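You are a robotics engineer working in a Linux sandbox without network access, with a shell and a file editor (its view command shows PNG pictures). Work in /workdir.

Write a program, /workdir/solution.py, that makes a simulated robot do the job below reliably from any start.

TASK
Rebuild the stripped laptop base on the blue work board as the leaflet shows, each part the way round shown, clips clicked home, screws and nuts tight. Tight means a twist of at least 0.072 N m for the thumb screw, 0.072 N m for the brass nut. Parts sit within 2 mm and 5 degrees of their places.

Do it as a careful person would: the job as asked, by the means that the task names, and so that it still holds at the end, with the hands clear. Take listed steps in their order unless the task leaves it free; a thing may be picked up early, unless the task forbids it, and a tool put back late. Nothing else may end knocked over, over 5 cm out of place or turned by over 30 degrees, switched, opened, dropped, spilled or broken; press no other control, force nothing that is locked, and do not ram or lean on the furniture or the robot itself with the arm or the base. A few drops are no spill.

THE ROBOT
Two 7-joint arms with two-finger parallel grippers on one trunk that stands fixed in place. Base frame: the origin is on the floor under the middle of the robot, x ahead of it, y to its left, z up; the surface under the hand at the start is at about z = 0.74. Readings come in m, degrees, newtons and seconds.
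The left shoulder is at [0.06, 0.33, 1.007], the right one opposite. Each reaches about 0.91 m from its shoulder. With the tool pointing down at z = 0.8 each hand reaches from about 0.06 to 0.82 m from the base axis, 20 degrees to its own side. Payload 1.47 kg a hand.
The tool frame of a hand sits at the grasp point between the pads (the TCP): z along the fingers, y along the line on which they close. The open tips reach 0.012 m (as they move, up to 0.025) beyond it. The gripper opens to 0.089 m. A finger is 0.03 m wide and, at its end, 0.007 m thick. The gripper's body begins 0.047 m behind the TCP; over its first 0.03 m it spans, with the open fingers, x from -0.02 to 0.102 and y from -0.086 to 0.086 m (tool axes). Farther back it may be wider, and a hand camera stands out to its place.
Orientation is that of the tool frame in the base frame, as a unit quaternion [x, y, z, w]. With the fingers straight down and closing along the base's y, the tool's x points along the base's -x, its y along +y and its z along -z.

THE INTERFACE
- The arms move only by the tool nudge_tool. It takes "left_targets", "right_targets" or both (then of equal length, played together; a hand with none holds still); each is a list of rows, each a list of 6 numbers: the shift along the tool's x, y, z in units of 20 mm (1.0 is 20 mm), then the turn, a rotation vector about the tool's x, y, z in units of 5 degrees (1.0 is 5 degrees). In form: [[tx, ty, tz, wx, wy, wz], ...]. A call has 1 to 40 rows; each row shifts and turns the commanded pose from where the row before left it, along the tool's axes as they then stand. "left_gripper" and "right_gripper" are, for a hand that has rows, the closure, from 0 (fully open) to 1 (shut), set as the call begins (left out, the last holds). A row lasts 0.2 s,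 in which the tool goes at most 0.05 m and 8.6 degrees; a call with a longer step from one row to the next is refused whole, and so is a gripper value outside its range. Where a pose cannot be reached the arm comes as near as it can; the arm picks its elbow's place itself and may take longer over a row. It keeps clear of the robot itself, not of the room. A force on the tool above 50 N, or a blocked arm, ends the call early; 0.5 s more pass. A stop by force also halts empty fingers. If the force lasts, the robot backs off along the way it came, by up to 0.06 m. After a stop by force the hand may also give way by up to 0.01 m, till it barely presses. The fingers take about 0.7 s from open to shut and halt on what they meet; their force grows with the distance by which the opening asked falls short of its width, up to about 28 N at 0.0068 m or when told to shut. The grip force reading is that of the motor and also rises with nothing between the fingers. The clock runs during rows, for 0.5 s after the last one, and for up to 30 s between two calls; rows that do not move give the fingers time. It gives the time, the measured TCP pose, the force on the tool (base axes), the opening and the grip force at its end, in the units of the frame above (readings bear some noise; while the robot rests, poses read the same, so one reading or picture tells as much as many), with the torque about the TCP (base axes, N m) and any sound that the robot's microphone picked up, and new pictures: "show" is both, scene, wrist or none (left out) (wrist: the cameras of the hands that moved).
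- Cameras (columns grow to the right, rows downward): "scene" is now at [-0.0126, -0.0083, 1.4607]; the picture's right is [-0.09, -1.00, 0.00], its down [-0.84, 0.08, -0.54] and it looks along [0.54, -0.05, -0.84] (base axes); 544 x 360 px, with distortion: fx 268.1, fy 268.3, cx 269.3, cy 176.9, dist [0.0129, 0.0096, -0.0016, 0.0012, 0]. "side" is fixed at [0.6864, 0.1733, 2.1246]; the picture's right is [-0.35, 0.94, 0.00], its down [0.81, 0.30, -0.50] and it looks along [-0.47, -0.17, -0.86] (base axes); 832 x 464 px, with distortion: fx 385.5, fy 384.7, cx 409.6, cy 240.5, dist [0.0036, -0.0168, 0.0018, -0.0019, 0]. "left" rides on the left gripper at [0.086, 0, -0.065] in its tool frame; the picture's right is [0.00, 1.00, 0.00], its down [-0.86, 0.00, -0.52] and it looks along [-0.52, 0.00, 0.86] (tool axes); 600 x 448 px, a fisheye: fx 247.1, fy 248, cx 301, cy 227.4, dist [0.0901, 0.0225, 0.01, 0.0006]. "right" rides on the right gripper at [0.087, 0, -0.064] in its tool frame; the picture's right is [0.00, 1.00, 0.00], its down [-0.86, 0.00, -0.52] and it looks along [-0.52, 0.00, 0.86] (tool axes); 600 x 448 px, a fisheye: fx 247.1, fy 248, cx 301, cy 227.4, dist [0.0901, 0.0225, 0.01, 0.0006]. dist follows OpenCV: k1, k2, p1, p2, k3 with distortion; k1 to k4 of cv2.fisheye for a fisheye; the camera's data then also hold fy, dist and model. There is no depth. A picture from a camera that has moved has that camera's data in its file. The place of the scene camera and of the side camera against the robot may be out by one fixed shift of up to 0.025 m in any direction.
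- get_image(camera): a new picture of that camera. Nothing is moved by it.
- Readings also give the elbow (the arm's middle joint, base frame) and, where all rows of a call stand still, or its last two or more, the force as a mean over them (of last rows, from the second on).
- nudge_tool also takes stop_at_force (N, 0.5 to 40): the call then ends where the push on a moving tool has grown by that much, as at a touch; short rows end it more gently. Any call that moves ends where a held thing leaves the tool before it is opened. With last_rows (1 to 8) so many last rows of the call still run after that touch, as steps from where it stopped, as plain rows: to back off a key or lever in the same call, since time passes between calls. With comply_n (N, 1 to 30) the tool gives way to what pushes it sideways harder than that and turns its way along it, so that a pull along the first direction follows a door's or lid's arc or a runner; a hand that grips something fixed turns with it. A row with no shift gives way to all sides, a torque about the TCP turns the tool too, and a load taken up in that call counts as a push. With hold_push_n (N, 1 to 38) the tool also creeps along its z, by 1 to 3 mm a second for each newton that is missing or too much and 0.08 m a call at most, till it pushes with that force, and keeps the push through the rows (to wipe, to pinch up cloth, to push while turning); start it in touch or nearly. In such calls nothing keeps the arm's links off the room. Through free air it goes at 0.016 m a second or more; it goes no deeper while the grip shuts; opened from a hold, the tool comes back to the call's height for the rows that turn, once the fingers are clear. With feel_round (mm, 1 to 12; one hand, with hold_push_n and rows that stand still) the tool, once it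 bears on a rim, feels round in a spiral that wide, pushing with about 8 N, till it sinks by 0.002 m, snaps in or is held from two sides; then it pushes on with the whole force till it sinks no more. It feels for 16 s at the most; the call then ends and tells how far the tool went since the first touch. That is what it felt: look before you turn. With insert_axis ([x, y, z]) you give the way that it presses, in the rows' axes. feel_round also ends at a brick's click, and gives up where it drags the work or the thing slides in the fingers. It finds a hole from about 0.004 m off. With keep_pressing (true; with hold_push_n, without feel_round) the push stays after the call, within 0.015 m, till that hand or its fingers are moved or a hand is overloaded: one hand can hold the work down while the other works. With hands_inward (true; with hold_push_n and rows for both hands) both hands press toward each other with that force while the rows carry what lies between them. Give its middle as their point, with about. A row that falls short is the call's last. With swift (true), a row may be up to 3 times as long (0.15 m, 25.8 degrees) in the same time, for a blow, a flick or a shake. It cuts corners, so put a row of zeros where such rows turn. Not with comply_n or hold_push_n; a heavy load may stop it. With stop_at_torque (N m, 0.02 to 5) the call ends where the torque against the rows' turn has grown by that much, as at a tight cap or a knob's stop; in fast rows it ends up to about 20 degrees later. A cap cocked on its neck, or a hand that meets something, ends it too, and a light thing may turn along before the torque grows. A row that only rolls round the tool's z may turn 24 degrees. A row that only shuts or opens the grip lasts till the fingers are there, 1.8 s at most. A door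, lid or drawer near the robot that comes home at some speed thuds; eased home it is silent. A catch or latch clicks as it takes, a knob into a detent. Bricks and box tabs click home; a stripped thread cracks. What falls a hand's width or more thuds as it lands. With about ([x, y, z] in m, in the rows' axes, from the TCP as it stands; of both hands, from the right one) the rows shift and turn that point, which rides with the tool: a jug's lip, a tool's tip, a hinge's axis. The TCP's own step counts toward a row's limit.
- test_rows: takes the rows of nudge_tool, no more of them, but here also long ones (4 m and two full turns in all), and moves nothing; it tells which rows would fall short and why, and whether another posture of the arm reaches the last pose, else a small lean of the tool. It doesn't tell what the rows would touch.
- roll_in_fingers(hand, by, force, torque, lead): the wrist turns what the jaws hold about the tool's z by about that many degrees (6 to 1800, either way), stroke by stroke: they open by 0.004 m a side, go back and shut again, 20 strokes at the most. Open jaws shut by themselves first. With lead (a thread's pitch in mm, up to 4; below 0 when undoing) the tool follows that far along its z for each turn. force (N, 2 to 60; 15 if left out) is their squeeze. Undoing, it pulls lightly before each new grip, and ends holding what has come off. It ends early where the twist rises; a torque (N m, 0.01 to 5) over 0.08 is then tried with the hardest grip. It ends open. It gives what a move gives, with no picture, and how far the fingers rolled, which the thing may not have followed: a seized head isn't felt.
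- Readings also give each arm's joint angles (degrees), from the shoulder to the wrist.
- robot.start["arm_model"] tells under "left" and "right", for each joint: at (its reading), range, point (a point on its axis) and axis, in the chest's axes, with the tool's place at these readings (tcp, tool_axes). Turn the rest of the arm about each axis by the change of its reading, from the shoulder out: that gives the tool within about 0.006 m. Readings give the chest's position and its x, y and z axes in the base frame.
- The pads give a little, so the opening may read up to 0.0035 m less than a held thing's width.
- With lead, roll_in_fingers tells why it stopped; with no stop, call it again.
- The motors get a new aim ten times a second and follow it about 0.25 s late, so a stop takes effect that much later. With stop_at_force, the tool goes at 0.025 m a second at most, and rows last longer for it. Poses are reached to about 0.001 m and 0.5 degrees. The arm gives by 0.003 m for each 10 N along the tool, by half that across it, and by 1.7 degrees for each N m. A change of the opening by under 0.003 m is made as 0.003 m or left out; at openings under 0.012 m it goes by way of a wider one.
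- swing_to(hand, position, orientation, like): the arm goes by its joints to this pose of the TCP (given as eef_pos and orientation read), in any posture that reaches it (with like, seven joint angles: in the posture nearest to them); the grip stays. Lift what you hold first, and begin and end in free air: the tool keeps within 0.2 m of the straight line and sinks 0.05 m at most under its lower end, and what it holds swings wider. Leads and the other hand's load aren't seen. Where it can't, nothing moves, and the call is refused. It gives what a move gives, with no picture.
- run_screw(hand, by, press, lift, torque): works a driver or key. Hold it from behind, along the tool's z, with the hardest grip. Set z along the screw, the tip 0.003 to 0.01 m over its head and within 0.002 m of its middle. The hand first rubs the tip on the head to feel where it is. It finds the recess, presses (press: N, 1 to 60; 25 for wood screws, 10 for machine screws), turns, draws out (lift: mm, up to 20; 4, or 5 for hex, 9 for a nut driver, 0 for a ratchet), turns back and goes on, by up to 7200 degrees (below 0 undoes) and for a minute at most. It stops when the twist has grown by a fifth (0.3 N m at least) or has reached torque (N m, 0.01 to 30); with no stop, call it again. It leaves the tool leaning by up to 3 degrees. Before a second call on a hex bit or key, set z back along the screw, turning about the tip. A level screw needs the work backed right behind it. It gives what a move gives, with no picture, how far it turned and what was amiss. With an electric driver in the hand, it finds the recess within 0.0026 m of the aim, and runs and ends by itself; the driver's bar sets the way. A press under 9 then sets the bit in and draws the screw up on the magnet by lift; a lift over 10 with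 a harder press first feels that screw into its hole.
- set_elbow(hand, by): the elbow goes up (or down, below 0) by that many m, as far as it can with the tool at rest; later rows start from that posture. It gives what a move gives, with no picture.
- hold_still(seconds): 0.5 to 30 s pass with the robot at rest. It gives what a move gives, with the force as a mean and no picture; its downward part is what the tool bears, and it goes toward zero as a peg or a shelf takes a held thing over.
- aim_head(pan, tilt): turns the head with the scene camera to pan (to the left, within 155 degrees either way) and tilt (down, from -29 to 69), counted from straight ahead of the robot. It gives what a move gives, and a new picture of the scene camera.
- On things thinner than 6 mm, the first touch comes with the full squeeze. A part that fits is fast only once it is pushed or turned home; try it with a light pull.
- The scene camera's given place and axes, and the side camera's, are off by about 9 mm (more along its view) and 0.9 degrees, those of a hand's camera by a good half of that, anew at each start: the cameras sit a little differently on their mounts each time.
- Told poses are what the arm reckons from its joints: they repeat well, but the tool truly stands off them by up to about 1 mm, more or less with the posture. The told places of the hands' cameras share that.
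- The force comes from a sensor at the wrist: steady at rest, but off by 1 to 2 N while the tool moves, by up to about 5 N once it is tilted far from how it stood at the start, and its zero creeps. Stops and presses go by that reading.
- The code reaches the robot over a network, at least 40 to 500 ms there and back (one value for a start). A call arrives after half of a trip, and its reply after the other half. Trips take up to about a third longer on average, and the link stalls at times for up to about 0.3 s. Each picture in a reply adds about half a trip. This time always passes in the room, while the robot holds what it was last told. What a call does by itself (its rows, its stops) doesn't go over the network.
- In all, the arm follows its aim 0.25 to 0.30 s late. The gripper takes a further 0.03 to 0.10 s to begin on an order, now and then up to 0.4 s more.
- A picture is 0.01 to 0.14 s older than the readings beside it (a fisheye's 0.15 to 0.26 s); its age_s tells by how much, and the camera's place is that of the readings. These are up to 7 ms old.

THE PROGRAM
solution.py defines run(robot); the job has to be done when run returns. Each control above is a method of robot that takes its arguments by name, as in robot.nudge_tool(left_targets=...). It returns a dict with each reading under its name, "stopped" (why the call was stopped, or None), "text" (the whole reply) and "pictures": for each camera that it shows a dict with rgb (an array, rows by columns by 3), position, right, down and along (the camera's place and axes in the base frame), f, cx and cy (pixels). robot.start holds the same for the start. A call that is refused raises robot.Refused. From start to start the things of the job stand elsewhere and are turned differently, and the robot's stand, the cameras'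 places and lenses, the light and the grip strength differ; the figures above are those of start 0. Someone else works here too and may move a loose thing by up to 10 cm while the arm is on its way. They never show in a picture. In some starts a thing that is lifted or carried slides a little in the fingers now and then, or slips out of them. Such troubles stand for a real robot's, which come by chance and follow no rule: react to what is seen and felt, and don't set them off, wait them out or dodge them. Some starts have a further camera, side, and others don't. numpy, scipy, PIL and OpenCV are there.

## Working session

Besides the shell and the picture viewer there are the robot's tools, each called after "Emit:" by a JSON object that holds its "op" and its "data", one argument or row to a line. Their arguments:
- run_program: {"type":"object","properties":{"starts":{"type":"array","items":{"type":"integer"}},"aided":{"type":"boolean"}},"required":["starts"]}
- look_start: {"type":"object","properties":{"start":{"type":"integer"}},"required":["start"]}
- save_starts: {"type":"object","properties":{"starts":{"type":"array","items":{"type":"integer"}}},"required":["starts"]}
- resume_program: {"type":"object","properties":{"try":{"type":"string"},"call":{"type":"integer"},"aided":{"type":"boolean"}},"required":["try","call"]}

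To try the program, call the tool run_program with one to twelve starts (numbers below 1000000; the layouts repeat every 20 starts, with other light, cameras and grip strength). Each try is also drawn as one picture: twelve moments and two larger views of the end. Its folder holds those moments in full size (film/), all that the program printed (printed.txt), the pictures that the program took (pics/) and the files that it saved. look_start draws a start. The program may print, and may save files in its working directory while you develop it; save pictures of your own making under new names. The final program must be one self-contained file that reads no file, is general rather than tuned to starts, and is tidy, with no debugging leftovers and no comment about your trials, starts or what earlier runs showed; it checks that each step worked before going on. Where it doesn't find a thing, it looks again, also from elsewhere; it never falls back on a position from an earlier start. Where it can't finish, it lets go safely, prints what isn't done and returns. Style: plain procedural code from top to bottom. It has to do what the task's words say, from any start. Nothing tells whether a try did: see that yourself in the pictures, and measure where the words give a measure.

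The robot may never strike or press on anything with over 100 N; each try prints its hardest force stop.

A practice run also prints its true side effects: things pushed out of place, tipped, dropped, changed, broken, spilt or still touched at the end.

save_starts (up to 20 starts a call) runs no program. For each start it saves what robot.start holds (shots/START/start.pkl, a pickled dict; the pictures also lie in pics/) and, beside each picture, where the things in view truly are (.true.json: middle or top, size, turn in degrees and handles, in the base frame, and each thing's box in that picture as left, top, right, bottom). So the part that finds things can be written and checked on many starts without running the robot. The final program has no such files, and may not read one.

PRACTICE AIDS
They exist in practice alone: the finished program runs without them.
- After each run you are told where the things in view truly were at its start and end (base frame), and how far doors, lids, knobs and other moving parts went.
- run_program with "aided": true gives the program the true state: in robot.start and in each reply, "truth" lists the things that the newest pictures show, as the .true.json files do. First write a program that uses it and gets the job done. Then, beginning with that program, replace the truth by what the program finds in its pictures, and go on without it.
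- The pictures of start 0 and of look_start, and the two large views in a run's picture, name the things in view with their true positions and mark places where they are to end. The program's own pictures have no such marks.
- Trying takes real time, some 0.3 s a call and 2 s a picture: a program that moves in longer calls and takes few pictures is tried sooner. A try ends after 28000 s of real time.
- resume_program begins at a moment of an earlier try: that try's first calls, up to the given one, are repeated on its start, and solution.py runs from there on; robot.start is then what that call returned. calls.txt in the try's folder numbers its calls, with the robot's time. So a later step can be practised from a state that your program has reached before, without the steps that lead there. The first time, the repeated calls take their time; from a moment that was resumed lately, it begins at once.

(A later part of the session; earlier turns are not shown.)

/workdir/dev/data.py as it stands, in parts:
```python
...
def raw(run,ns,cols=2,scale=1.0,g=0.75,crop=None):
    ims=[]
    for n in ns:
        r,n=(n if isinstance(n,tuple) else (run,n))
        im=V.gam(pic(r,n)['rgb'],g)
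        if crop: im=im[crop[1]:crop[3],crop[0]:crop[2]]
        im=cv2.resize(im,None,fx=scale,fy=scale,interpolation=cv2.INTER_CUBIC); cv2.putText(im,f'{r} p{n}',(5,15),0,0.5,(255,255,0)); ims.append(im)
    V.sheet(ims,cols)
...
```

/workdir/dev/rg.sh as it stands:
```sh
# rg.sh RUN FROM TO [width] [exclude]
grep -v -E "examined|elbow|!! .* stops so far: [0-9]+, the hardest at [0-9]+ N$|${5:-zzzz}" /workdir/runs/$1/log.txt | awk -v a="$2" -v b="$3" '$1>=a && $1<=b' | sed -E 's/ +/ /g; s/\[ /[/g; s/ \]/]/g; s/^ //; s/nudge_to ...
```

```bash
cd /workdir/dev; sh rg.sh 015_start133 0 999 120 " in hand| host | plan " | awk '/STEP 16/{p=1} p{print}' | head -100
```

```text
64 p021 99.1 STEP 16 cell
70 p023 107.8 down 0.17 [-0.48 0.14 -0.17] 28.80 [-0.2 0.5 -0.1]
72 p023 110.3 shut [[0.55 -0.21 0.37] r[-0.1 0. 0.2]] 19.90 [-0.1 0.5 -0.2] 22
76 p024 115.1 DROPPED cell [-115.11 110.29 20.25]
76 p024 115.1 LOST cell [[323.84 29.69 770.85] r[-0.2 -0.2 31.2]] 28.80
82 p026 138 down 14.15 [0.22 -0.53 -14.15] 28.80 [-0.6 0.1 1.4]
94 p029 175.9 drag -3.20 [0. 30. 0.] [0. -1. 2.8]
95 p029 178.7 dragged [1.42 27.27 2.] [-0.9 -3.7 4.8]
103 p031 204.9 down 0.04 [-0.48 0.15 -0.04] 29.50 [-0.1 0.1 -0.5]
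105 p031 206.9 shut [[0.47 -0.05 0.14] r[0. -0.2 -0.2]] 19.90 [0. 0.2 -0.6] 18.9
109 p032 216.2 laid [0.22 0.5 0.01] [0. 0.2 -0.4]
117 p034 225.7 down 0.21 [0.24 0.16 -0.21] 28.80 [-0.4 0.8 1.1]
119 p034 228.1 shut [[-0.24 -0.16 0.51] r[-0. -0.2 -0.2]] 19.90 [-0.2 0. -0.2] 22
123 p035 232.3 DROPPED cell [-49.53 -167.23 27.77]
123 p035 232.3 LOST cell [[390.36 -247.61 778.04] r[-0.2 -0.2 -0.2]] 28.80
129 p037 243.9 down 3.01 [-0.11 0.49 -3.01] 28.80 [0.1 -0.2 -0.6]
136 p039 255.9 down 0.10 [0.21 -0.35 -0.1] 28.80 [0.1 0.4 -0.3]
138 p039 258.4 shut [[-0.33 -0.21 0.41] r[-0.1 0.3 -0.]] 19.90 [-0.1 0.5 -0.7] 22
144 p042 264 slip 0.32 0.36 [-4.46 -0.12 4.41] [-0.19 -1.7 0.04]
145 p042 266.5 touch [[0.11 0.16 3.] r[0.3 0.1 0.2]] [0. 0. 0.1] [0. -0.03 -0.01] 19.90
150 p044 271.2 CHECK cell [[-0.1 -0.37 0.69] r[1.2 -0.4 -0.1]] 0.67 4.91 
152 p044 278.1 !! heard: snap
152 p044 278.1 pressed 26 [0.24 -0.12 -0.13] [-1.6 0. 2.9]
153 p044 279.7 STATE 16 real 907
153 p044 279.7 STEP 17 radio card
159 p046 287.4 down -0.74 [-0.12 -0.36 0.74] 38.90 [0. 0.3 -0.3]
161 p046 290 shut [[0.32 0.35 -0.74] r[0.1 -0. -0.3]] 30.00 [-0.1 0.4 -0.3] 22
165 p047 294.2 DROPPED radio card [-101.13 -83.86 24.63]
165 p047 294.2 LOST radio card [[338.82 -163.95 774.97] r[0.3 0. 0.5]] 37.90
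173 p050 306.8 down 5.38 [0.33 -0.22 -5.38] 36.00 [-0.4 0. 0.6]
182 p052 323.5 drag 0.05 [-60. 0. 0.] [-0.2 1.1 3.7]
183 p052 328.1 dragged [-57.28 -0.03 -1.21] [4. -0.7 5.]
186 p052 338 UNWIND 1 [[-2.62 0.8 6.93] r[0. -0.6 -0.1]] [37.5 22.9 27.3 120.2 -16.3 40.9 -13.2]
199 p057 355.7 found radio card [[291.87 -193.02 755.41] r[-22.3 169.7 7.7]] 1.93
207 p061 363.7 found radio card [[293.07 -194.17 767.36] r[1.2 -177.4 -3.]] 0.78
272 p091 440.2 STATE 17 real 1410
272 p091 440.2 FAILED 17
272 p091 440.2 STEP 14 memory
279 p093 454.8 down 0.53 [-0.05 0.29 -0.53] 35.50 [-0.2 0.3 -0.2]
280 p093 455.8 shut [[0.15 0.01 -0.07] r[0.2 0. -0.2]] 30.00 [-0.2 0. 0.] 24.6
284 p094 460.8 DROPPED memory [-11.83 29.69 22.71]
284 p094 460.8 LOST memory [[427.61 -49.99 773.5] r[-0.1 -0.2 0.3]] 37.90
290 p096 468 down 0.27 [-0.18 -0.14 -0.27] 38.90 [-0.1 0.6 -0.4]
291 p096 469 shut [[0.19 0.44 0.08] r[-0.1 0.1 0.1]] 30.00 [-0.1 0.6 -0.2] 24.5
295 p097 473 DROPPED memory [-11.16 28.79 24.08]
295 p097 473 LOST memory [[428.28 -50.9 774.87] r[-2.1 0.2 1.]] 37.90
301 p099 480.9 down -0.18 [-0.42 -0.13 0.18] 38.40 [-0.2 0.2 -0.2]
302 p099 482.1 shut [[0.41 0.13 -0.08] r[0. -0.1 -0.1]] 30.00 [-0.2 0.6 -0.2] 25.1
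309 p102 490.3 touch [[0.33 0.14 0.22] r[0.1 0.2 -0.3]] [0.1 0.7 -0.1] [-0.09 -0.03 -0.01] 30.00
314 p104 494.8 CHECK memory [[-0.2 0.05 -0.15] r[0.1 -1. 0.1]] 0.50 1.78 TRUE [6. -20. 14.] yaw -90 tilt 0
316 p104 501.8 !! heard: snap
316 p104 501.8 pressed 26 [0.06 -0.09 -0.57] [-0.1 0.5 -0.2]
317 p104 503.6 STATE 14 real 1732
317 p104 503.6 STEP 10 processor
319 p105 507.2 UNWIND 0 [[-59.89 17.26 -3.32] r[0.1 0.1 -9.2]] [-96. 56.6 109.4 166.8 -63.2 61.7 -19.8]
325 p106 518.8 down -0.26 [0.37 -0.56 0.26] 43.90 [0. 0.3 -0.2]
327 p106 521.2 shut [[-0.65 -0.51 0.13] r[0.5 -0. -0.1]] 35.30 [1. -0.7 2.8] 26.9
331 p107 525.2 DROPPED processor [-110.68 -101.36 19.96]
331 p107 525.2 LOST processor [[329.26 -181.15 770.43] r[-0. 0.2 -6.2]] 43.20
337 p109 533.1 down -0.62 [0.63 0.26 0.62] 43.90 [0. 0.5 1.6]
338 p109 535.4 !! the held thing left the tool; 
339 p109 536.4 shut [[-1.49 -1.46 2.1] r[0.3 -0.1 0.2]] 27.10 [-0.3 0.7 1.8] 0.1
347 p111 549.1 down 4.50 [0.32 -0.45 -4.5] 43.90 [-0.4 0.2 0.7]
357 p113 570.7 drag -1.86 [6. -10.39 0.] [-0.7 1.3 3.6]
358 p113 572.1 dragged [5.87 -10.4 -0.91] [-1.1 0.8 2.5]
366 p115 589 down 4.14 [-0.52 0.51 -4.14] 43.90 [-0.5 -0.2 0.2]
374 p117 607.3 down 1.49 [0.32 -0.27 -1.49] 43.90 [0.4 0.1 2.5]
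376 p117 609.3 shut [[-0.7 0.69 2.11] r[-0.3 0.3 -0.4]] 34.80 [-0.5 -1. 3.7] 18.3
380 p118 617.6 laid [-0.85 0.15 0.38] [0. 0.3 -0.2]
389 p120 634 down -0.03 [-0.1 -0.36 0.03] 43.90 [0.2 0.7 -0.3]
390 p120 635.6 !! the held thing left the tool; 
391 p120 636.6 shut [[-0.5 0.94 3.06] r[-0.6 -0.1 0.4]] 26.40 [-0.3 -0.4 2.1] 0
399 p122 646.4 down -0.33 [-0.4 -0.16 0.33] 43.70 [-0.2 0.7 0.1]
400 p122 648.2 !! the held thing left the tool; 
401 p122 649.3 shut [[-0.86 0.53 2.86] r[-0. -0.2 0.1]] 26.40 [-0.6 0.9 2.] 0
411 p124 662.2 drag -0.53 [3.11 -11.59 0.] [-0.6 1.2 1.6]
412 p124 663.8 dragged [2.43 -8.66 1.9] [0.2 3.7 4.7]
414 p124 667.3 UNWIND 1 [[1.61 2.65 4.73] r[-0.3 0.2 -0.1]] [42.1 38.4 18.1 93.1 -14.8 51. 78.2]
422 p126 676.8 down 0.67 [-0.46 -0.02 -0.67] 43.70 [0.1 0.7 -0.3]
424 p126 678.8 shut [[-0.47 0.96 2.96] r[-0.4 -0.1 0.1]] 25.70 [0.2 0. 4.2] 1
432 p128 688.9 down -0.63 [0.21 -0.38 0.63] 43.70 [0.3 0.3 0.1]
434 p128 690.9 shut [[-0.06 0.15 0.67] r[-0. -0.1 -0.3]] 34.80 [-0.3 0.6 0.] 21.5
438 p129 695.6 DROPPED processor [9.33 134.34 18.15]
438 p129 695.6 LOST processor [[448.34 55.02 768.76] r[0.2 -0. 46.4]] 42.70
447 p132 712.9 down 1.13 [0.08 0.09 -1.13] 43.70 [0.4 0.8 1.2]
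449 p132 715.4 shut [[-0.43 0.42 1.47] r[0.2 0. -0.]] 34.80 [-0.1 0.6 3.2] 21.9
453 p133 720.5 laid [0.21 0.04 -0.28] [0.1 0.4 0.3]
462 p135 736.1 down -0.53 [-0.45 0.21 0.53] 44.40 [-0.1 0.9 -0.3]
464 p135 738.4 shut [[0.16 -0.15 0.37] r[-0. 0. 0.1]] 34.80 [-0.4 0.2 2.5] 22.3
469 p137 745.7 !! the held thing left the tool; 
469 p137 745.7 LOST processor [[432.26 -171.53 775.03] r[0.1 0.1 0.2]] 25.90
475 p139 756.1 down -0.14 [-0.28 0.37 0.14] 43.70 [0.5 0.1 -0.3]
477 p139 758.6 shut [[0.41 -0.48 -0.08] r[-0.1 -0.1 -0.1]] 35.30 [0.4 0. -0.3] 21.5
481 p140 766.8 laid [0.21 -0.1 -0.04] [0.3 0.5 0.7]
489 p142 777.1 down -0.43 [0.34 0.18 0.43] 43.70 [-0.1 0.3 -0.2]
491 p142 778.3 TIME LIMIT
```

```bash
cd /workdir/dev; python -c "
from data import *
r='015_start133'
raw(r,[25,26,36,49,53,55,108,111,115],cols=3,scale=0.8,crop=(50,0,550,400))"; grep -E "examined" ../runs/015_start133/log.txt | awk '($1>=76 && $1<=100)||($1>=123&&$1<=130)||($1>=165&&$1<=272)' | sed -E 's/ +/ /g; s/\[ /[/g; s/ \]/]/g'| cut -c1-170
```

```text
 78 p025 125.6 examined cell 1 5.77 0.71 [[310.29 64.61 745.86] r[-5.3 2.3 141.1]] level 5.81 [[310.26 64.6 745.52] r[-0. 0. 141.1]] []
 80 p026 131.4 examined cell 2 5.47 0.65 [[310.7 64.02 747.57] r[-2.3 -10.2 31.7]] level 5.17 [[310.69 64.07 746.75] r[-0. -0. 31.7]] []
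 86 p027 154.2 examined cell 1 6.27 0.98 [[311.42 64.79 745.46] r[-0.8 0.3 -115.7]] level 6.31 [[311.45 64.8 745.39] r[-0. 0. -117.]] []
 88 p028 159.3 examined cell 2 4.27 0.57 [[311.14 64.74 747.69] r[4. 17.5 67.3]] level 3.88 [[311.12 64.66 746.77] r[0. -0. 67.3]] []
 90 p029 165.3 examined cell 3 4.60 0.61 [[311.18 64.74 747.88] r[24.1 10. 154.7]] level 3.95 [[311.14 64.68 746.67] r[0. -0. 156.]] []
 99 p030 194.9 examined cell 1 6.90 0.99 [[311.6 85.36 745.42] r[0.1 0.4 -113.5]] level 6.89 [[311.63 85.35 745.44] r[-0. 0. -113.3]] []
 125 p036 234.3 examined cell 1 5.66 0.69 [[402.91 -275.66 746.34] r[3.1 7.4 -117.8]] level 5.24 [[402.99 -275.84 746.14] r[0. 0. -117.8]] []
 127 p037 238.3 examined cell 2 5.74 0.70 [[402.73 -275.07 747.74] r[12.1 2.2 -9.]] level 5.14 [[402.73 -276.32 745.04] r[0. 0. -9.1]] []
 167 p048 296.0 examined radio card 1 3.73 0.60 [[314.67 -190.62 754.73] r[6.5 -6.9 -1.1]] level 2.84 [[314.03 -191.31 754.8] r[0. 0. 0.9]] [1.7, 1.8, 2.9]
 169 p049 298.3 examined radio card 2 4.41 0.77 [[311.82 -191.83 747.83] r[2. 0.5 -0.]] level 4.40 [[311.81 -191.84 747.78] r[0. 0. 0.4]] [1.8, 1.9, 3.6]
 171 p050 301.7 examined radio card 3 4.03 0.70 [[311.9 -191.81 748.2] r[1.4 -0. -0.]] level 4.02 [[311.87 -191.82 748.15] r[0. 0. 0.2]] [1.7, 1.8, 3.7]
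 176 p051 312.4 examined radio card 1 4.77 0.80 [[311.31 -191.91 747.16] r[0.5 1.4 1.3]] level 4.79 [[311.32 -191.92 747.09] r[0. 0. 1.5]] [2.1, 2.2, 2.3]
 178 p052 315.7 examined radio card 2 4.13 0.68 [[311.33 -191.95 747.29] r[1.3 1.4 1.1]] level 4.15 [[311.39 -191.97 747.49] r[0. 0. 1.2]] [1.9, 2.1, 3.5]
 190 p053 342.2 examined radio card 1 0.31 0.10 [[278.35 -162.04 747.07] r[0.1 0.2 -99.1]] level 0.37 [[277.73 -161.95 747.1] r[0. 0. -98.7]] [-0.6, -0.5, -0.2]
 270 p090 438.1 examined radio card 1 -0.47 0.42 [[289.53 -192.6 755.38] r[-174.3 -2.1 -13.]] level -0.69 [[289.92 -192.48 755.42] r[-180. -0.5 -0.]] [-0.6, -0.6, -0.5]
 272 p091 440.2 examined radio card 1 -1.17 0.20 [[292.19 -191.42 767.52] r[1.4 -178. -2.7]] level -1.17 [[292.06 -191.35 767.54] r[-1.3 180. 0.]] [-1.4, -1.4, -1.2]
```

View /tmp/a.png

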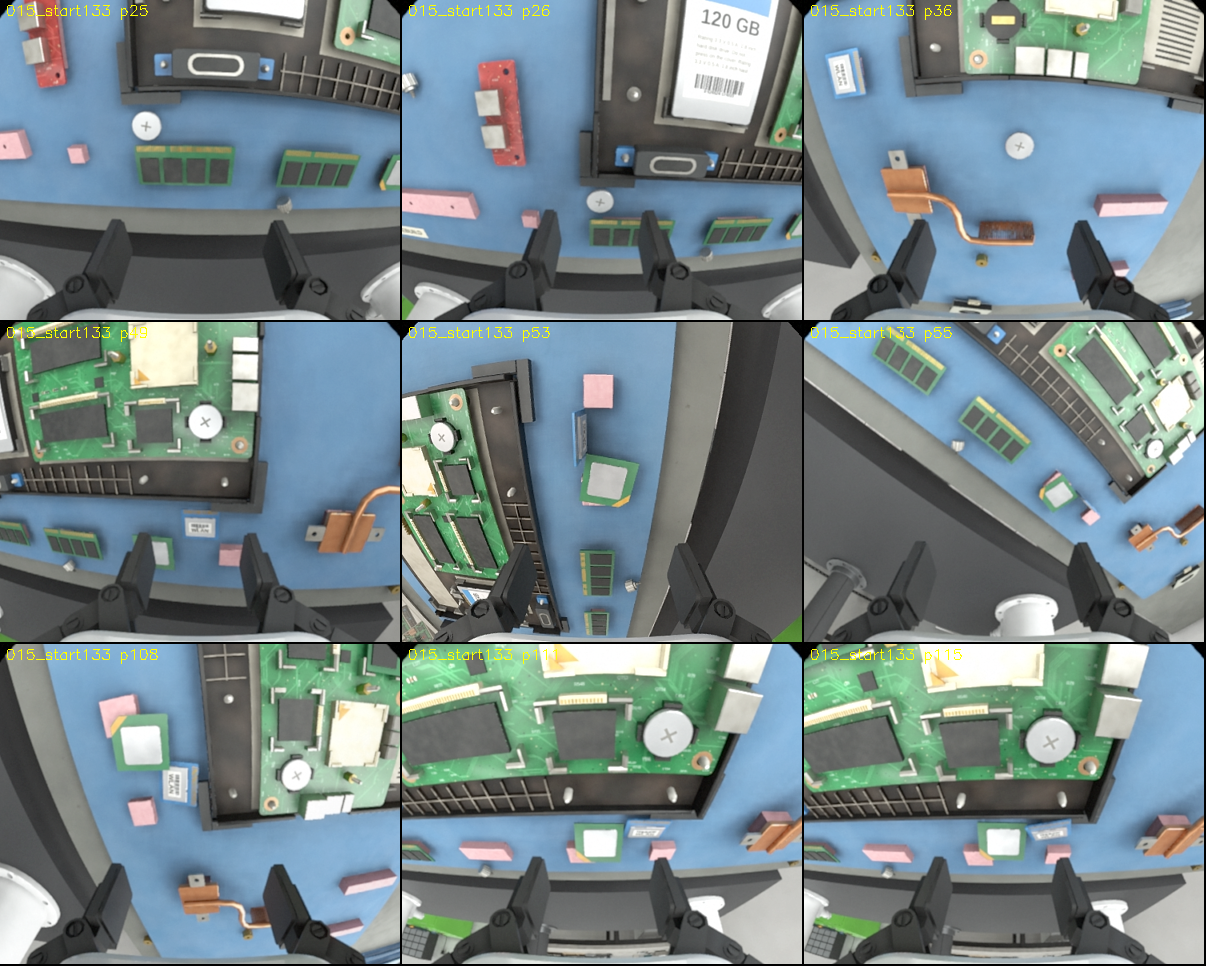

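```bash
cd /workdir/dev; python - <<'EOF'
import re,glob
for run in sorted(glob.glob('/workdir/runs/01[3-5]_start*')):
    try: L=open(run+'/log.txt').read().splitlines()
    except: continue
    shut=None; drop=None; tgrip=0
    for l in L:
        p=l.split()
        if len(p)<4: continue
        if p[3]=='shut': tgrip=float(p[2]); shut=l
        if p[3]=='plan': plan=p[5]+' '+p[4]
        if p[3]=='DROPPED': drop=p[0]
        if p[3]=='LOST' and p[0]!=drop:
            drop=p[0]
            print(run[-12:],p[0],re.sub(r' +',' ',' '.join(p[4:]))[:50],plan,'dt %.1f'%(float(p[2])-tgrip))
EOF
grep -A22 -E "^#3[345] " ../runs/015_start123/replies.txt | grep -E "^#|left_(eef|force|grasp|finger)|stopped" | cut -c1-130
```

```text
013_start105 116 memory [[505.69 101.16 794.96] r[-0. 0.2 0.2]] 21. put left dt 3.6
013_start105 366 memory [[481.56 -56.59 795.57] r[ 0.1 0.1 -18.2]]  put right dt 4.2
013_start114 93 heat sink [[ 452.28 -239.7 767.46] r[ 13.2 -2.1 15 put right dt 2.2
013_start114 103 heat sink [[ 458.83 -218.5 798.26] r[ 7.5 -5.1 134 put right dt 3.6
013_start114 131 heat sink [[ 455.43 -250.8 766.07] r[ 10.5 -5.3 15 put right dt 2.0
014_start123 76 processor [[551.6 75.72 797.62] r[0.1 0. 0.3]] 26. put left dt 4.0
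014_start124 209 drive [[417.57 149.6 763.65] r[ 0. -0.1 -0.2]] 46. put left dt 5.4
014_start124 219 drive [[363.08 149.5 788.26] r[-0.2 -0.3 0.1]] 46. put left dt 3.3
014_start125 474 heat sink [[477.31 -21.5 812.46] r[-0. 0.2 -0.1]]  put right dt 4.4
014_start132 76 processor [[533.04 31.58 799.74] r[-0. -0.1 -0.3]] put left dt 3.7
014_start132 96 processor [[543.55 38.49 764.16] r[ 0.1 -0.1 -8.9] put left dt 1.2
014_start132 124 processor [[ 470.21 -130.68 787.4 ] r[ -0.1 -0. -3 move left dt 3.8
014_start134 288 heat sink [[478.66 -76.05 804.22] r[ 2.9 -3. 92.6] put right dt 3.7
014_start134 298 heat sink [[466.28 -88.5 803.22] r[-15.4 -11.8 94. put right dt 3.2
015_start123 35 processor [[582.37 29.42 775.42] r[-0. 0.1 0. ]] 2 put left dt 7.1
015_start123 193 processor [[582.26 78.43 779.74] r[-0.2 0.1 0.2]]  put right dt 4.9
015_start124 81 processor [[429.18 10.61 919.63] r[-89.9 0. 0.3]]  hand right dt 18.0
015_start124 149 processor [[423.55 -18.88 943.89] r[ -5.1 130.1 -1 hand left dt 5.4
015_start124 352 processor [[509.23 -29.94 766.48] r[-93.9 153.4 -0 move left dt 2.6
015_start133 469 processor [[ 432.26 -171.53 775.03] r[0.1 0.1 0.2] put right dt 7.3
015_start136 83 radio card [[504.19 156.31 787.72] r[ -0.4 0.1 -56 hand left dt 19.4
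015_start136 152 memory [[ 597.03 -150.59 777.53] r[ 0.4 0.2 -0.2]] put right dt 6.2
015_start136 176 memory [[597.91 -49.44 773.57] r[ 0.2 -0.2 -0. ]]  put left dt 6.5
#33 nudge_tool {'left_targets': 11}
left_eef_pos: [0.5823, 0.0801, 0.8031]
left_force: [0.1, -0.5, 0.0]
left_finger_gap: 0.0349
left_grasp_force: 27.2
#34 get_image {'camera': 'left'}
#35 nudge_tool {'left_targets': 7}
left_eef_pos: [0.5824, 0.03, 0.7992]
left_force: [-0.5, 0.2, 0.4]
left_finger_gap: 0.0273
left_grasp_force: 0.0
stopped in row 5 (left hand): the held thing left the tool; the commanded pose is now the measured one
```

```bash
cd /workdir/dev; sh rg.sh 015_start136 55 215 130 " in hand| host "
```

```text
55 p013 108 STATE flip17 real 343
55 p013 108 STEP 17 radio card
57 p014 110.1 plan left hand over [[-17. -0. -21.27] r[-0. 0. -0.]] 39.00 0.11 0.94
59 p015 113.1 plan left hand over [[17. 0. -21.48] r[0. -0. 180.]] 39.00 0.04 0.79
61 p015 117.6 down 0.38 [0.44 0.27 -0.38] 38.30 [-0.1 -0.3 0.1]
63 p015 120.2 shut [[-0.45 -0.27 0.58] r[0.1 0.1 -0.2]] 30.00 [0. -0.4 0.1] 26.9
68 p017 131 offered [-3.14 0.06 0.1] 0.63 [[-43.07 0.81 -30.] r[-0.1 0.6 0.2]]
70 p018 133.1 offered [-2.96 0.01 0.61] 0.58 [[0.21 0.98 -21.06] r[-0.3 -0.6 0.3]]
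72 p018 136.8 down 0.16 [-0.41 0.69 -0.16] 38.00 [-0.3 -0.4 0.9]
74 p018 139.4 shut [[0.61 -0.1 -0.34] r[0. 0.1 -0.2]] 30.00 [-1.9 -1.5 1.1] 27.3
80 p019 149.8 !! swing_to stopped: it found no way there; nothing moved
83 p019 158.8 !! the held thing left the tool; 
83 p019 158.8 LOST radio card [[504.19 156.31 787.72] r[-0.4 0.1 -56.3]] 22.10
86 p020 166.4 plan left move [[6. 0. 24.17] r[-0. 180. -0.]] 39.00 28.01 0.38
88 p021 169.4 plan left put [[0. 0. 24.87] r[0. 180. 0.]] 39 4.94 0.35
90 p022 172 plan left put [[0. 0. 24.87] r[0. 180. 0.]] 39 4.93 0.56
92 p023 175.1 plan left put [[0. 0. 24.87] r[0. 180. 0.]] 39 4.94 0.52
94 p023 180.1 down 0.41 [-0.29 0.18 -0.41] 39.60 [-0.7 -0.6 -0.2]
96 p023 183.2 shut [[0.23 -0.04 0.6] r[-0.1 -0.1 -0.]] 30.00 [-0.8 -0.6 -0.1] 27.5
102 p026 192.8 slip 0.40 0.37 [-1.34 -0.11 2.71] [-0.2 1.65 0.27]
103 p026 196.2 touch [[-0.1 -0.82 4.05] r[-0.3 -0.2 -0.1]] [-0.1 -0.1 0.9] [0.02 0. -0.01] 19.10
108 p028 202.1 CHECK radio card [[0.11 0.18 1.12] r[0.3 0.8 -0.1]] 0.70 3.93 TRUE [-52. -84. 14.] yaw -90 tilt 0
110 p028 210.6 !! heard: snap
110 p028 210.6 pressed 26 [-1.57 0.89 0.25] [-0.9 0.4 2.1]
111 p028 212.7 STATE 17 real 771
111 p028 212.7 FLIP memory
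114 p029 220.3 plan right put [[-0. -0. 25.47] r[127 127 0.]] 39 0.22 0.88
116 p030 223.3 plan right put [[0. -0. 25.47] r[127 127 -0.]] 39 0.14 0.75
117 p030 225.8 flip plan hand over [[-0. 17. -21.27] r[0. 0. -90.]] 0.05
119 p030 229.6 down 0.18 [0.27 -0.56 -0.18] 38.90 [-0.3 -0.1 0.]
120 p030 231.4 shut [[-0.28 -0.44 0.38] r[0. -0.2 0.]] 30.00 [-0.7 0.1 0.] 27.5
125 p032 241.5 offered [-1.17 0.13 -4.01] 0.75 [[-44.9 -0.36 -34.13] r[-0.3 -0.4 -0.2]]
127 p033 243.8 offered [-1.04 0.21 -3.46] 0.56 [[0.91 -0.01 -21.37] r[0.2 -0.3 0.2]]
129 p033 247.6 down -0.42 [-0.12 0.18 0.42] 38.00 [-1.4 -0.3 0.6]
130 p033 249.4 shut [[0.22 -0.08 -0.12] r[-0.2 -0.3 -0.1]] 30.00 [-1.1 0.1 0.7] 26.9
139 p034 270.9 laid [-0.61 1.33 0.93] [-0.1 0. -0.1]
141 p034 274.1 STATE flip14 real 970
141 p034 274.1 STEP 14 memory
144 p035 281.5 plan right put [[0. -0. 25.47] r[-127 -127 -0.]] 39 0.30 0.84
146 p036 284.6 plan right put [[-0. 0. 25.47] r[127 127 -0.]] 39 0.24 0.73
148 p036 289.3 down -0.00 [0.25 -0.47 0.] 38.90 [-0.2 -0.2 -0.8]
149 p036 291.3 shut [[0.05 0.27 0.2] r[0.3 0.2 0.1]] 30.00 [-0.7 0.2 -0.4] 27.7
152 p037 297.5 !! the held thing left the tool; 
152 p037 297.5 LOST memory [[597.03 -150.59 777.53] r[0.4 0.2 -0.2]] 22.10
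154 p038 299.6 plan right move [[-6. -0. 19.73] r[-180. 0. -0.]] 77.00 29.63 0.73
156 p039 305 plan right move [[-6. -0. 19.73] r[-180. -0. -0.]] 77.00 28.55 0.65
158 p039 310.2 down 0.07 [0.18 0.15 -0.07] 76.90 [-0.3 0.2 -0.4]
159 p039 312.2 shut [[-0.32 0.15 0.03] r[-0.2 0.1 -0.1]] 67.70 [-0.4 -0.2 0.1] 27.6
163 p040 321.8 laid [1.48 -0.56 0.6] [-0.5 -0.4 -0.1]
168 p041 329.7 plan left put [[-0. -0. 26.2] r[127 -127 -0.]] 39 2.16 0.55
170 p042 332.8 plan left put [[0. -0. 25.86] r[-127 127 -0.]] 39 2.07 0.36
172 p042 337.5 down -0.33 [-0.25 -0.09 0.33] 38.90 [0. 0.3 -0.2]
173 p042 339.5 shut [[0.25 0.09 0.17] r[-0.2 0. -0.2]] 30.00 [-0.1 0.3 0.] 27.7
176 p043 346 !! the held thing left the tool; 
176 p043 346 LOST memory [[597.91 -49.44 773.57] r[0.2 -0.2 -0.]] 22.40
187 p048 365.5 found memory [[602.18 -34.2 763.48] r[-3.7 164. -13.1]] 2.86
189 p049 372.7 plan right hand over [[17. 0. -17.43] r[0. -0. 0.]] 74.00 2.51 0.90
191 p050 375.8 plan right hand over [[-17. -0. -17.43] r[0. 0. 180.]] 74.00 2.51 0.53
193 p050 380.4 down 0.22 [0.37 -0.27 -0.22] 73.60 [-0.2 0.2 -0.7]
194 p050 382.6 shut [[-0.16 -0.07 0.64] r[-0. 0.1 -0.1]] 67.70 [-0.7 0.1 2.] 27.4
199 p052 394.5 offered [0.03 0.19 -3.7] 0.17 [[-44.89 0.36 -33.38] r[0.4 0. -0.1]]
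201 p053 396.8 offered [-0.01 0.21 -3.83] 0.15 [[0.71 1.11 -22.37] r[0.5 -0.2 -0.1]]
205 p053 407.3 !! right OOR: row 10 (row 10: the arm is stretched; short by 0.008 m and 3 degrees)
205 p053 407.3 UNWIND 1 [[-45.73 -74.53 -59.78] r[-4.5 34.3 14.5]] [31.4 76.1 13.6 23. -158.6 -75.7 95.7]
206 p053 409.1 !! right OOR: row 2 (row 2: the arm is stretched; short by 0.028 m and 0 degrees)
207 p053 410.8 !! swing_to stopped: it found no way there; nothing moved
208 p053 411.9 !! right OOR: row 1 (row 1: the arm is stretched; short by 0 m and 7 degrees)
209 p053 413.3 !! right OOR: row 2 (row 2: the arm is stretched; short by 0.019 m and 5 degrees)
210 p053 414.6 !! right OOR: row 2 (row 2: the arm is stretched; short by 0.004 m and 1 degrees)
210 p053 414.6 laid [-32.77 -83.09 104.73] [-0.4 -0.2 0.4]
213 p053 422.1 UNWIND 1 [[-1.28 -0.64 0.1] r[-0.1 0.1 0.2]] [-8.3 18.7 -26.3 107. -170.1 -56.5 102.8]
```

```bash
cd /workdir/dev; python -c "
from data import *
r='015_start136'
raw(r,[11,14,32,33,49,52,44,37,43],cols=3,scale=1.3,crop=(150,90,450,320))"
```

```text
(no output)
```

View /tmp/a.png

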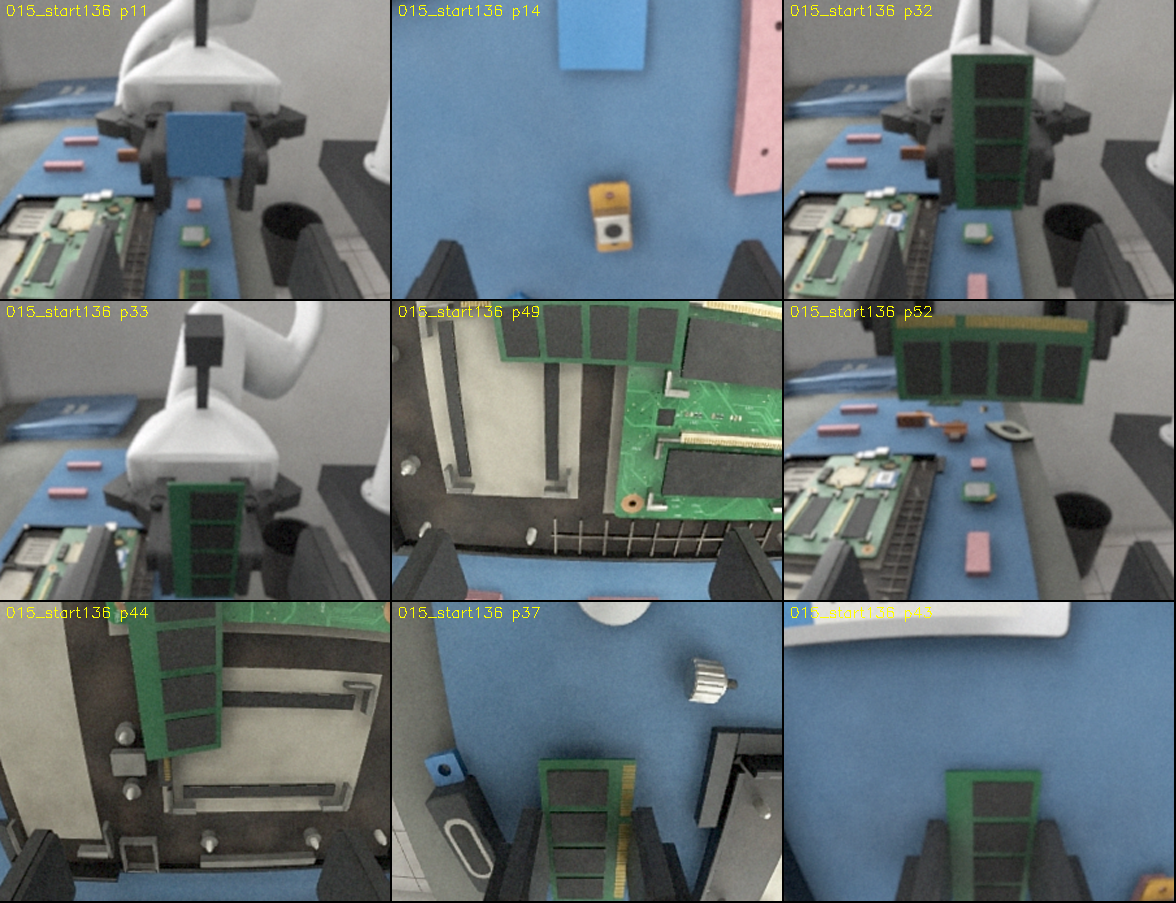

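```bash
cd /workdir/dev; cat p2b_colour.py p2c_tones.py | cut -c1-200; sed -n 1,58p p5_look.py; cat p3_fit.py
```

```text
# ---------------------------------------------------------------- colours

# Usual brightness, blueness and greenness of each material, then the spread of each.
COLOURS = {
    "any": (0.00, 0.10, 0.00, 0.90, 0.70, 0.30),
    "hole": (-0.80, 0.10, 0.00, 0.55, 0.70, 0.18),
    "shell": (-0.85, 0.05, -0.01, 0.38, 0.07, 0.03),
    "panel": (0.39, 0.05, 0.02, 0.14, 0.04, 0.02),
    "plastic": (-0.22, 0.09, 0.01, 0.38, 0.05, 0.03),
    "casing": (0.39, 0.11, 0.03, 0.12, 0.05, 0.02),
    "black": (-0.75, 0.20, 0.00, 0.33, 0.13, 0.03),
    "charcoal": (-0.62, 0.16, 0.00, 0.28, 0.05, 0.025),
    "bed": (-0.50, 0.16, 0.02, 0.25, 0.06, 0.06),
    "cream": (0.35, 0.00, 0.05, 0.25, 0.13, 0.04),
    "blue": (0.03, 0.96, 0.06, 0.23, 0.14, 0.04),
    "trim": (0.20, 0.12, 0.01, 0.30, 0.05, 0.02),
    "steel": (0.20, 0.10, 0.02, 0.42, 0.15, 0.06),
    "knurl": (0.08, 0.17, 0.01, 0.36, 0.10, 0.02),
    "thread": (-0.45, 0.15, 0.02, 0.30, 0.20, 0.04),
    "white": (0.56, 0.17, 0.00, 0.15, 0.04, 0.02),
    "gold": (0.23, -0.38, 0.15, 0.25, 0.18, 0.05),
    "orange": (0.07, -0.72, 0.15, 0.21, 0.17, 0.05),
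    "red": (-0.17, -0.59, -0.35, 0.19, 0.21, 0.08),
    "green": (-0.13, 0.28, 0.30, 0.27, 0.09, 0.09),
    "ring": (0.09, -0.16, 0.02, 0.38, 0.27, 0.03),
    "copper": (0.05, -0.59, -0.03, 0.29, 0.16, 0.03),
    "fins": (-0.77, -0.33, -0.09, 0.37, 0.36, 0.06),
    "brass": (0.00, -0.45, 0.18, 0.40, 0.18, 0.07),
    "pink": (0.35, -0.06, -0.16, 0.20, 0.05, 0.02),
    "board": (-0.10, 0.73, 0.02, 0.20, 0.06, 0.02),
    "table": (-0.16, 0.11, 0.01, 0.17, 0.06, 0.02),
    "dull brass": (-0.45, -0.20, 0.14, 0.35, 0.30, 0.06),
}
COLOUR_NAMES = list(COLOURS)
COLOUR_TABLE = np.array(list(COLOURS.values()), np.float32)


def tones_of(picture):
    """Brightness, blueness and greenness of each pixel, in light that is evened out by the blue board's colour."""
    small = cv2.resize(picture, None, fx=0.125, fy=0.125, interpolation=cv2.INTER_AREA) + 4
    logs = np.log(small)
    blueness = logs[..., 2] - logs[..., 0]
    board = (blueness > 0.45) & (blueness < 1.2) & (small[..., 1] > 40) & (small[..., 1] > small[..., 0] * 1.2)
    gains = np.ones(3)
    if board.sum() > 20:
        middle = np.median(logs[board], 0)
        board &= np.abs(logs - middle).max(2) < 0.5
        weight = cv2.GaussianBlur(board.astype(np.float32), (0, 0), 7)
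        shading = cv2.GaussianBlur((logs - middle).mean(2) * board, (0, 0), 7) / (weight + 0.05)
        gains = np.exp(-cv2.resize(shading, picture.shape[1::-1]))[..., None] * (np.array([75, 115, 165]) / np.exp(middle))
    red, green, blue = np.log(picture * gains + 10).astype(np.float32).transpose(2, 0, 1)
    return np.dstack([(red + green + blue) / 3 - 4.8, blue - red, green - (red + blue) / 2])


def likeness(tones, colours):
    table = COLOUR_TABLE[colours]
    return 0.1 + 0.9 * np.exp(-0.25 * np.sum(((tones - table[..., :3]) / table[..., 3:]) ** 2, -1))


def density(tones, middle, spread):
    """A bell with long tails: how usual these tones are for a colour."""
    return (1 + np.sum(((tones - middle) / spread) ** 2, -1) / 5) ** -4 / np.prod(spread, -1)


# ---------------------------------------------------------------- looking for things

def lines_of_sight(view):
    """The direction in which each pixel looks, in the camera's axes."""
    angles = np.radians(np.arange(0, 88 if view["model"] == "fisheye" else 60, 0.25))
    ahead = np.c_[np.sin(angles), 0 * angles, np.cos(angles)]
    radii = (project({**view, "pose": np.eye(4)}, ahead)[:, 0] - view["cx"]) / view["f"]
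    rows, columns = np.indices(view["picture"].shape[:2])
    x, y = (columns - view["cx"]) / view["f"], (rows - view["cy"]) / view["fy"]
    radius = np.hypot(x, y) + 1e-9
    angle = np.interp(radius, radii, angles)
    return np.dstack([x / radius * np.sin(angle), y / radius * np.sin(angle), np.cos(angle)]).astype(np.float32)


def colour_density(tones, colours):
    table = COLOUR_TABLE[colours]
    return density(tones, table[..., :3], table[..., 3:])


def ground_density(tones):
    """How usual each pixel's tones are for bare board or table, going by the pixels round it."""
    coarse = cv2.medianBlur(np.clip(tones[::4, ::4] * 64 + 128.5, 0, 255).astype(np.uint8), 13)
    coarse = (coarse.astype(np.float32) - 128) / 64
    grounds = [COLOUR_NAMES.index(c) for c in ("board", "table")]
    likes = [np.clip(2.5 * likeness(coarse, c) - 0.5, 0, 1).astype(np.float32) for c in grounds]
    total = np.ones(tones.shape[:2], np.float32)
    for ground, like in zip(grounds, likes):
        weight = cv2.GaussianBlur(like, (0, 0), 1.5)
        local = cv2.GaussianBlur(coarse * like[..., None], (0, 0), 1.5) / (weight[..., None] + 1e-6)
        local, weight, other = (cv2.resize(image, tones.shape[1::-1]) for image in (local, weight, 1 - np.maximum(*likes)))
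        lit = density(tones, local, np.float32([0.08, 0.05, 0.03]))
        shaded = density(tones, local - np.float32([0.2, 0, 0]), np.float32([0.16, 0.06, 0.03]))
        total += np.minimum(4 * weight, 1) * (0.7 * lit + 0.2 * shaded) + 0.4 * other * colour_density(tones, ground)
    return total


def make_view(camera, picture):
    view = {key: picture[key] for key in ("f", "fy", "cx", "cy", "dist", "model")}
    view.update(camera=camera, pose=shift(*1000 * np.array(picture["position"])), blockers=[], picture=picture["rgb"].astype(np.float32))
    view["pose"][:3, :3] = np.array([picture["right"], picture["down"], picture["along"]]).T
    view["tones"] = tones_of(view["picture"])
    if camera in HANDS:
        view["tool"] = tool_pose(camera)
        view["pose"] = view["tool"] @ world["mounts"].setdefault(camera, inverse(view["tool"]) @ view["pose"])
        view["blockers"] = [(fingers(gap_of(camera), 0.6), view["tool"])]
    if camera not in world["rays"]:
        world["rays"][camera] = lines_of_sight(view)
    return view


def look(camera):
    return make_view(camera, ask("get_image", camera=camera)["pictures"][camera])


def level_of_board():
    return world["board"]["pose"][2, 3] - 3


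# ---------------------------------------------------------------- fitting a shape to pictures

def cast(solids, eye, targets):
    """First solid face on the line from the eye to each target: its colour, and the share of the way to it."""
    lines = targets - eye
    lengths = np.linalg.norm(lines, axis=1)
    nearest = np.full(len(targets), np.inf)
    colours = np.full(len(targets), COLOUR_NAMES.index("any"))
    for solid in solids:
        to_middle = solid["middle"] - eye
        near = np.flatnonzero(to_middle @ to_middle - (lines @ to_middle / lengths) ** 2 <= solid["radius"] ** 2)
        if len(near) == 0:
            continue
        rates = lines[near] @ solid["normals"].T
        rates[np.abs(rates) < 1e-9] = 1e-9
        shares = (solid["limits"] - solid["normals"] @ eye) / rates
        entries = np.where(rates < 0, shares, -np.inf)
        faces = entries.argmax(1)
        entry = entries.max(1)
        hit = (entry > 0) & (entry < np.where(rates > 0, shares, np.inf).min(1)) & (entry < nearest[near])
        nearest[near[hit]] = entry[hit]
        colours[near[hit]] = np.array([COLOUR_NAMES.index(c) for c in solid["colours"]])[faces[hit]]
    return colours, nearest


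def in_sight(view, points, blockers=()):
    """Which points lie in the usable part of the picture with no finger or other blocker before them."""
    pixels = project(view, points)
    height, width = view["tones"].shape[:2]
    seen = (pixels[:, 0] > 5) & (pixels[:, 0] < width - 6) & (pixels[:, 1] > 5) & (pixels[:, 1] < height - 6)
    if view["model"] == "fisheye":
        seen &= (np.hypot(pixels[:, 0] - width / 2, pixels[:, 1] - height / 2) < 0.49 * width) & (pixels[:, 1] < 0.87 * height)
    for solids, pose in list(view["blockers"]) + list(blockers):
        back = inverse(pose)
        seen &= cast(solids, carry(back, view["pose"][:3, 3]), carry(back, points))[1] > 1
    return seen


def outline(solids, pose, view, blockers=(), most=450):
    """Points on the edges that the view shows, with each edge's direction and the colours to both sides."""
    eye = carry(inverse(pose), view["pose"][:3, 3])
    start, end, first, second, sharp = (np.array(column) for column in zip(*[e for s in solids for e in s["edges"]]))
    faces_first, faces_second = np.sum((eye - start) * first, 1) > 0, np.sum((eye - start) * second, 1) > 0
    shown = (faces_first != faces_second) | (faces_first & sharp)
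    start, end = start[shown], end[shown]
    lengths = np.linalg.norm(end - start, axis=1)
    pixel = np.linalg.norm(start.mean(0) - eye) / view["f"]
    steps = np.arange(0.3 * pixel, lengths.sum(), max(1.2 * pixel, lengths.sum() / (2 * most)))
    index = np.searchsorted(np.cumsum(lengths), steps)
    along = unit(end - start)[index]
    points = end[index] - along * (np.cumsum(lengths)[index] - steps)[:, None]
    distances = np.linalg.norm(points - eye, axis=1)
    aside = unit(np.cross(along, points - eye)) * (distances / view["f"])[:, None]
    colours, shares = cast(solids, eye, np.r_[points - 1.2 * aside, points + 1.2 * aside, points - 0.2 * aside, points + 0.2 * aside])
    colours, shares = colours.reshape(4, -1), shares.reshape(4, -1)
    keep = (shares[2:].min(0) > 1 - 1.5 / distances) & (colours[0] != colours[1]) & np.all(colours[:2] == colours[2:], 0)
    keep &= in_sight(view, carry(pose, points), blockers)
    return points[keep], along[keep], aside[keep], colours[0, keep], colours[1, keep]


def edge_strengths(solids, pose, view, reach, blockers=()):
    """For each outline point, how much the picture looks like that edge at steps along its normal."""
    points, along, aside, before, after = outline(solids, pose, view, blockers)
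    if len(points) < 8:
        return None
    pixels = project(view, carry(pose, points))
    tangents = unit(project(view, carry(pose, points + 0.1 * along)) - pixels)
    normals = np.c_[-tangents[:, 1], tangents[:, 0]]
    normals *= np.sign(np.sum(normals * (project(view, carry(pose, points + aside)) - pixels), 1))[:, None]
    steps = np.arange(-reach - 2, reach + 2.01, 0.5)
    line = pixels[:, None] + normals[:, None] * steps[:, None]
    grey = sum(sample(view["picture"], line + tangents[:, None] * k) for k in (-0.8, 0, 0.8)) / 3
    slopes = np.linalg.norm(grey[:, 5:-3] - grey[:, 3:-5], axis=2)
    tones = sample(view["tones"], line)
    match = 1.0
    for near, far, colours, beyond in ((tones[:, :-8], tones[:, 8:], before, after), (tones[:, 8:], tones[:, :-8], after, before)):
        match = match * likeness(near, colours[:, None])
        match[beyond == 0] *= 1.05 - 0.6 * likeness(far[beyond == 0], colours[beyond == 0, None])
    return {"points": points, "pixels": pixels, "normals": normals, "steps": steps[4:-4], "slopes": slopes,
            "strengths": slopes / (slopes + 12) * match}


def edge_offsets(edges, expected, reach):
    """The likeliest place of each edge along its normal, to a fraction of a pixel, and its weight."""
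    slopes, steps = edges["slopes"], edges["steps"]
    peaks = np.zeros(slopes.shape, bool)
    peaks[:, 1:-1] = (slopes[:, 1:-1] >= slopes[:, :-2]) & (slopes[:, 1:-1] > slopes[:, 2:])
    rated = edges["strengths"] * peaks / (1 + ((steps - expected[:, None]) / reach) ** 4)
    rows, best = np.arange(len(slopes)), np.clip(rated.argmax(1), 1, len(steps) - 2)
    left, middle, right = slopes[rows, best - 1], slopes[rows, best], slopes[rows, best + 1]
    return steps[best] + 0.25 * np.clip((left - right) / np.minimum(left - 2 * middle + right, -1e-6), -1, 1), rated[rows, best]


def common_offset(edges, reach):
    """The shift of the whole outline in the picture that suits all edges best, as offsets along the normals."""
    grid = np.arange(-reach, reach + 0.1, 0.75)
    shifts = np.array([(u, v) for u in grid for v in grid if math.hypot(u, v) <= reach])
    offsets = edges["normals"] @ shifts.T
    columns = np.clip(np.rint((offsets - edges["steps"][0]) * 2).astype(int), 0, len(edges["steps"]) - 1)
    totals = np.take_along_axis(edges["strengths"], columns, 1).sum(0)
    return offsets[:, np.argmax(totals * (1 - 0.1 * np.sum(shifts ** 2, 1) / reach ** 2))]


def adjust(scene, spreads, reaches, searches=True):
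    """Least squares on edges. scene(values) lists (solids, pose, view, blockers); spreads are the values' priors.

    Returns the values and the share of outline points that ended on an edge of the picture."""
    spreads = np.array(spreads, float)
    values, agreement = np.zeros(len(spreads)), 0.0
    for stage, reach in enumerate(reaches):
        found = []
        for number, (solids, pose, view, blockers) in enumerate(scene(values)):
            edges = edge_strengths(solids, pose, view, reach + 1, blockers)
            if edges:
                rough = searches and stage == 0
                expected = common_offset(edges, reach) if rough else np.zeros(len(edges["points"]))
                offsets, weights = edge_offsets(edges, expected, min(reach, 2.5) if rough else reach)
                found.append((number, edges, offsets, weights))
        if not found:
            return values, 0.0

        def misses(trial):
            placed = scene(trial)
            return np.concatenate([np.sum((project(placed[n][2], carry(placed[n][1], e["points"])) - e["pixels"]) * e["normals"], 1) - o
                                   for n, e, o, _ in found])

        weights = np.concatenate([w for *_, w in found])
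        errors = misses(values)
        rates = np.array([(misses(values + 0.01 * step) - errors) / 0.01 for step in np.eye(len(values))]).T
        change = np.zeros(len(values))
        for softness in np.geomspace(reach, max(0.4, reach / 4), 5):
            trust = 2 * weights / (1 + ((errors + rates @ change) / softness) ** 2)
            change = -np.linalg.solve((rates.T * trust) @ rates + np.diag(spreads ** -2), (rates.T * trust) @ errors + values / spreads ** 2)
        values = values + change
        agreement = float(np.mean(np.minimum(weights / 0.15, 1) * np.exp(-(errors + rates @ change) ** 2)))
    return values, agreement


def fit(solids, pose, views, spreads, reaches=(6, 3, 2, 1.5), axes=np.eye(4), blockers=()):
    """Refines a pose. The spreads limit its shifts along and turns about the given axes, through its middle."""
    corners = np.concatenate([s["corners"] for s in solids])
    pivot = shift(*carry(pose, corners.mean(0)))
    pivot[:3, :3] = axes[:3, :3]
    local = inverse(pivot) @ pose

    def moved(values):
        return pivot @ shift(*values[:3]) @ spin(values[3:]) @ local

    values, agreement = adjust(lambda v: [(solids, moved(v), view, blockers) for view in views], spreads, reaches)
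    return moved(values), agreement
```

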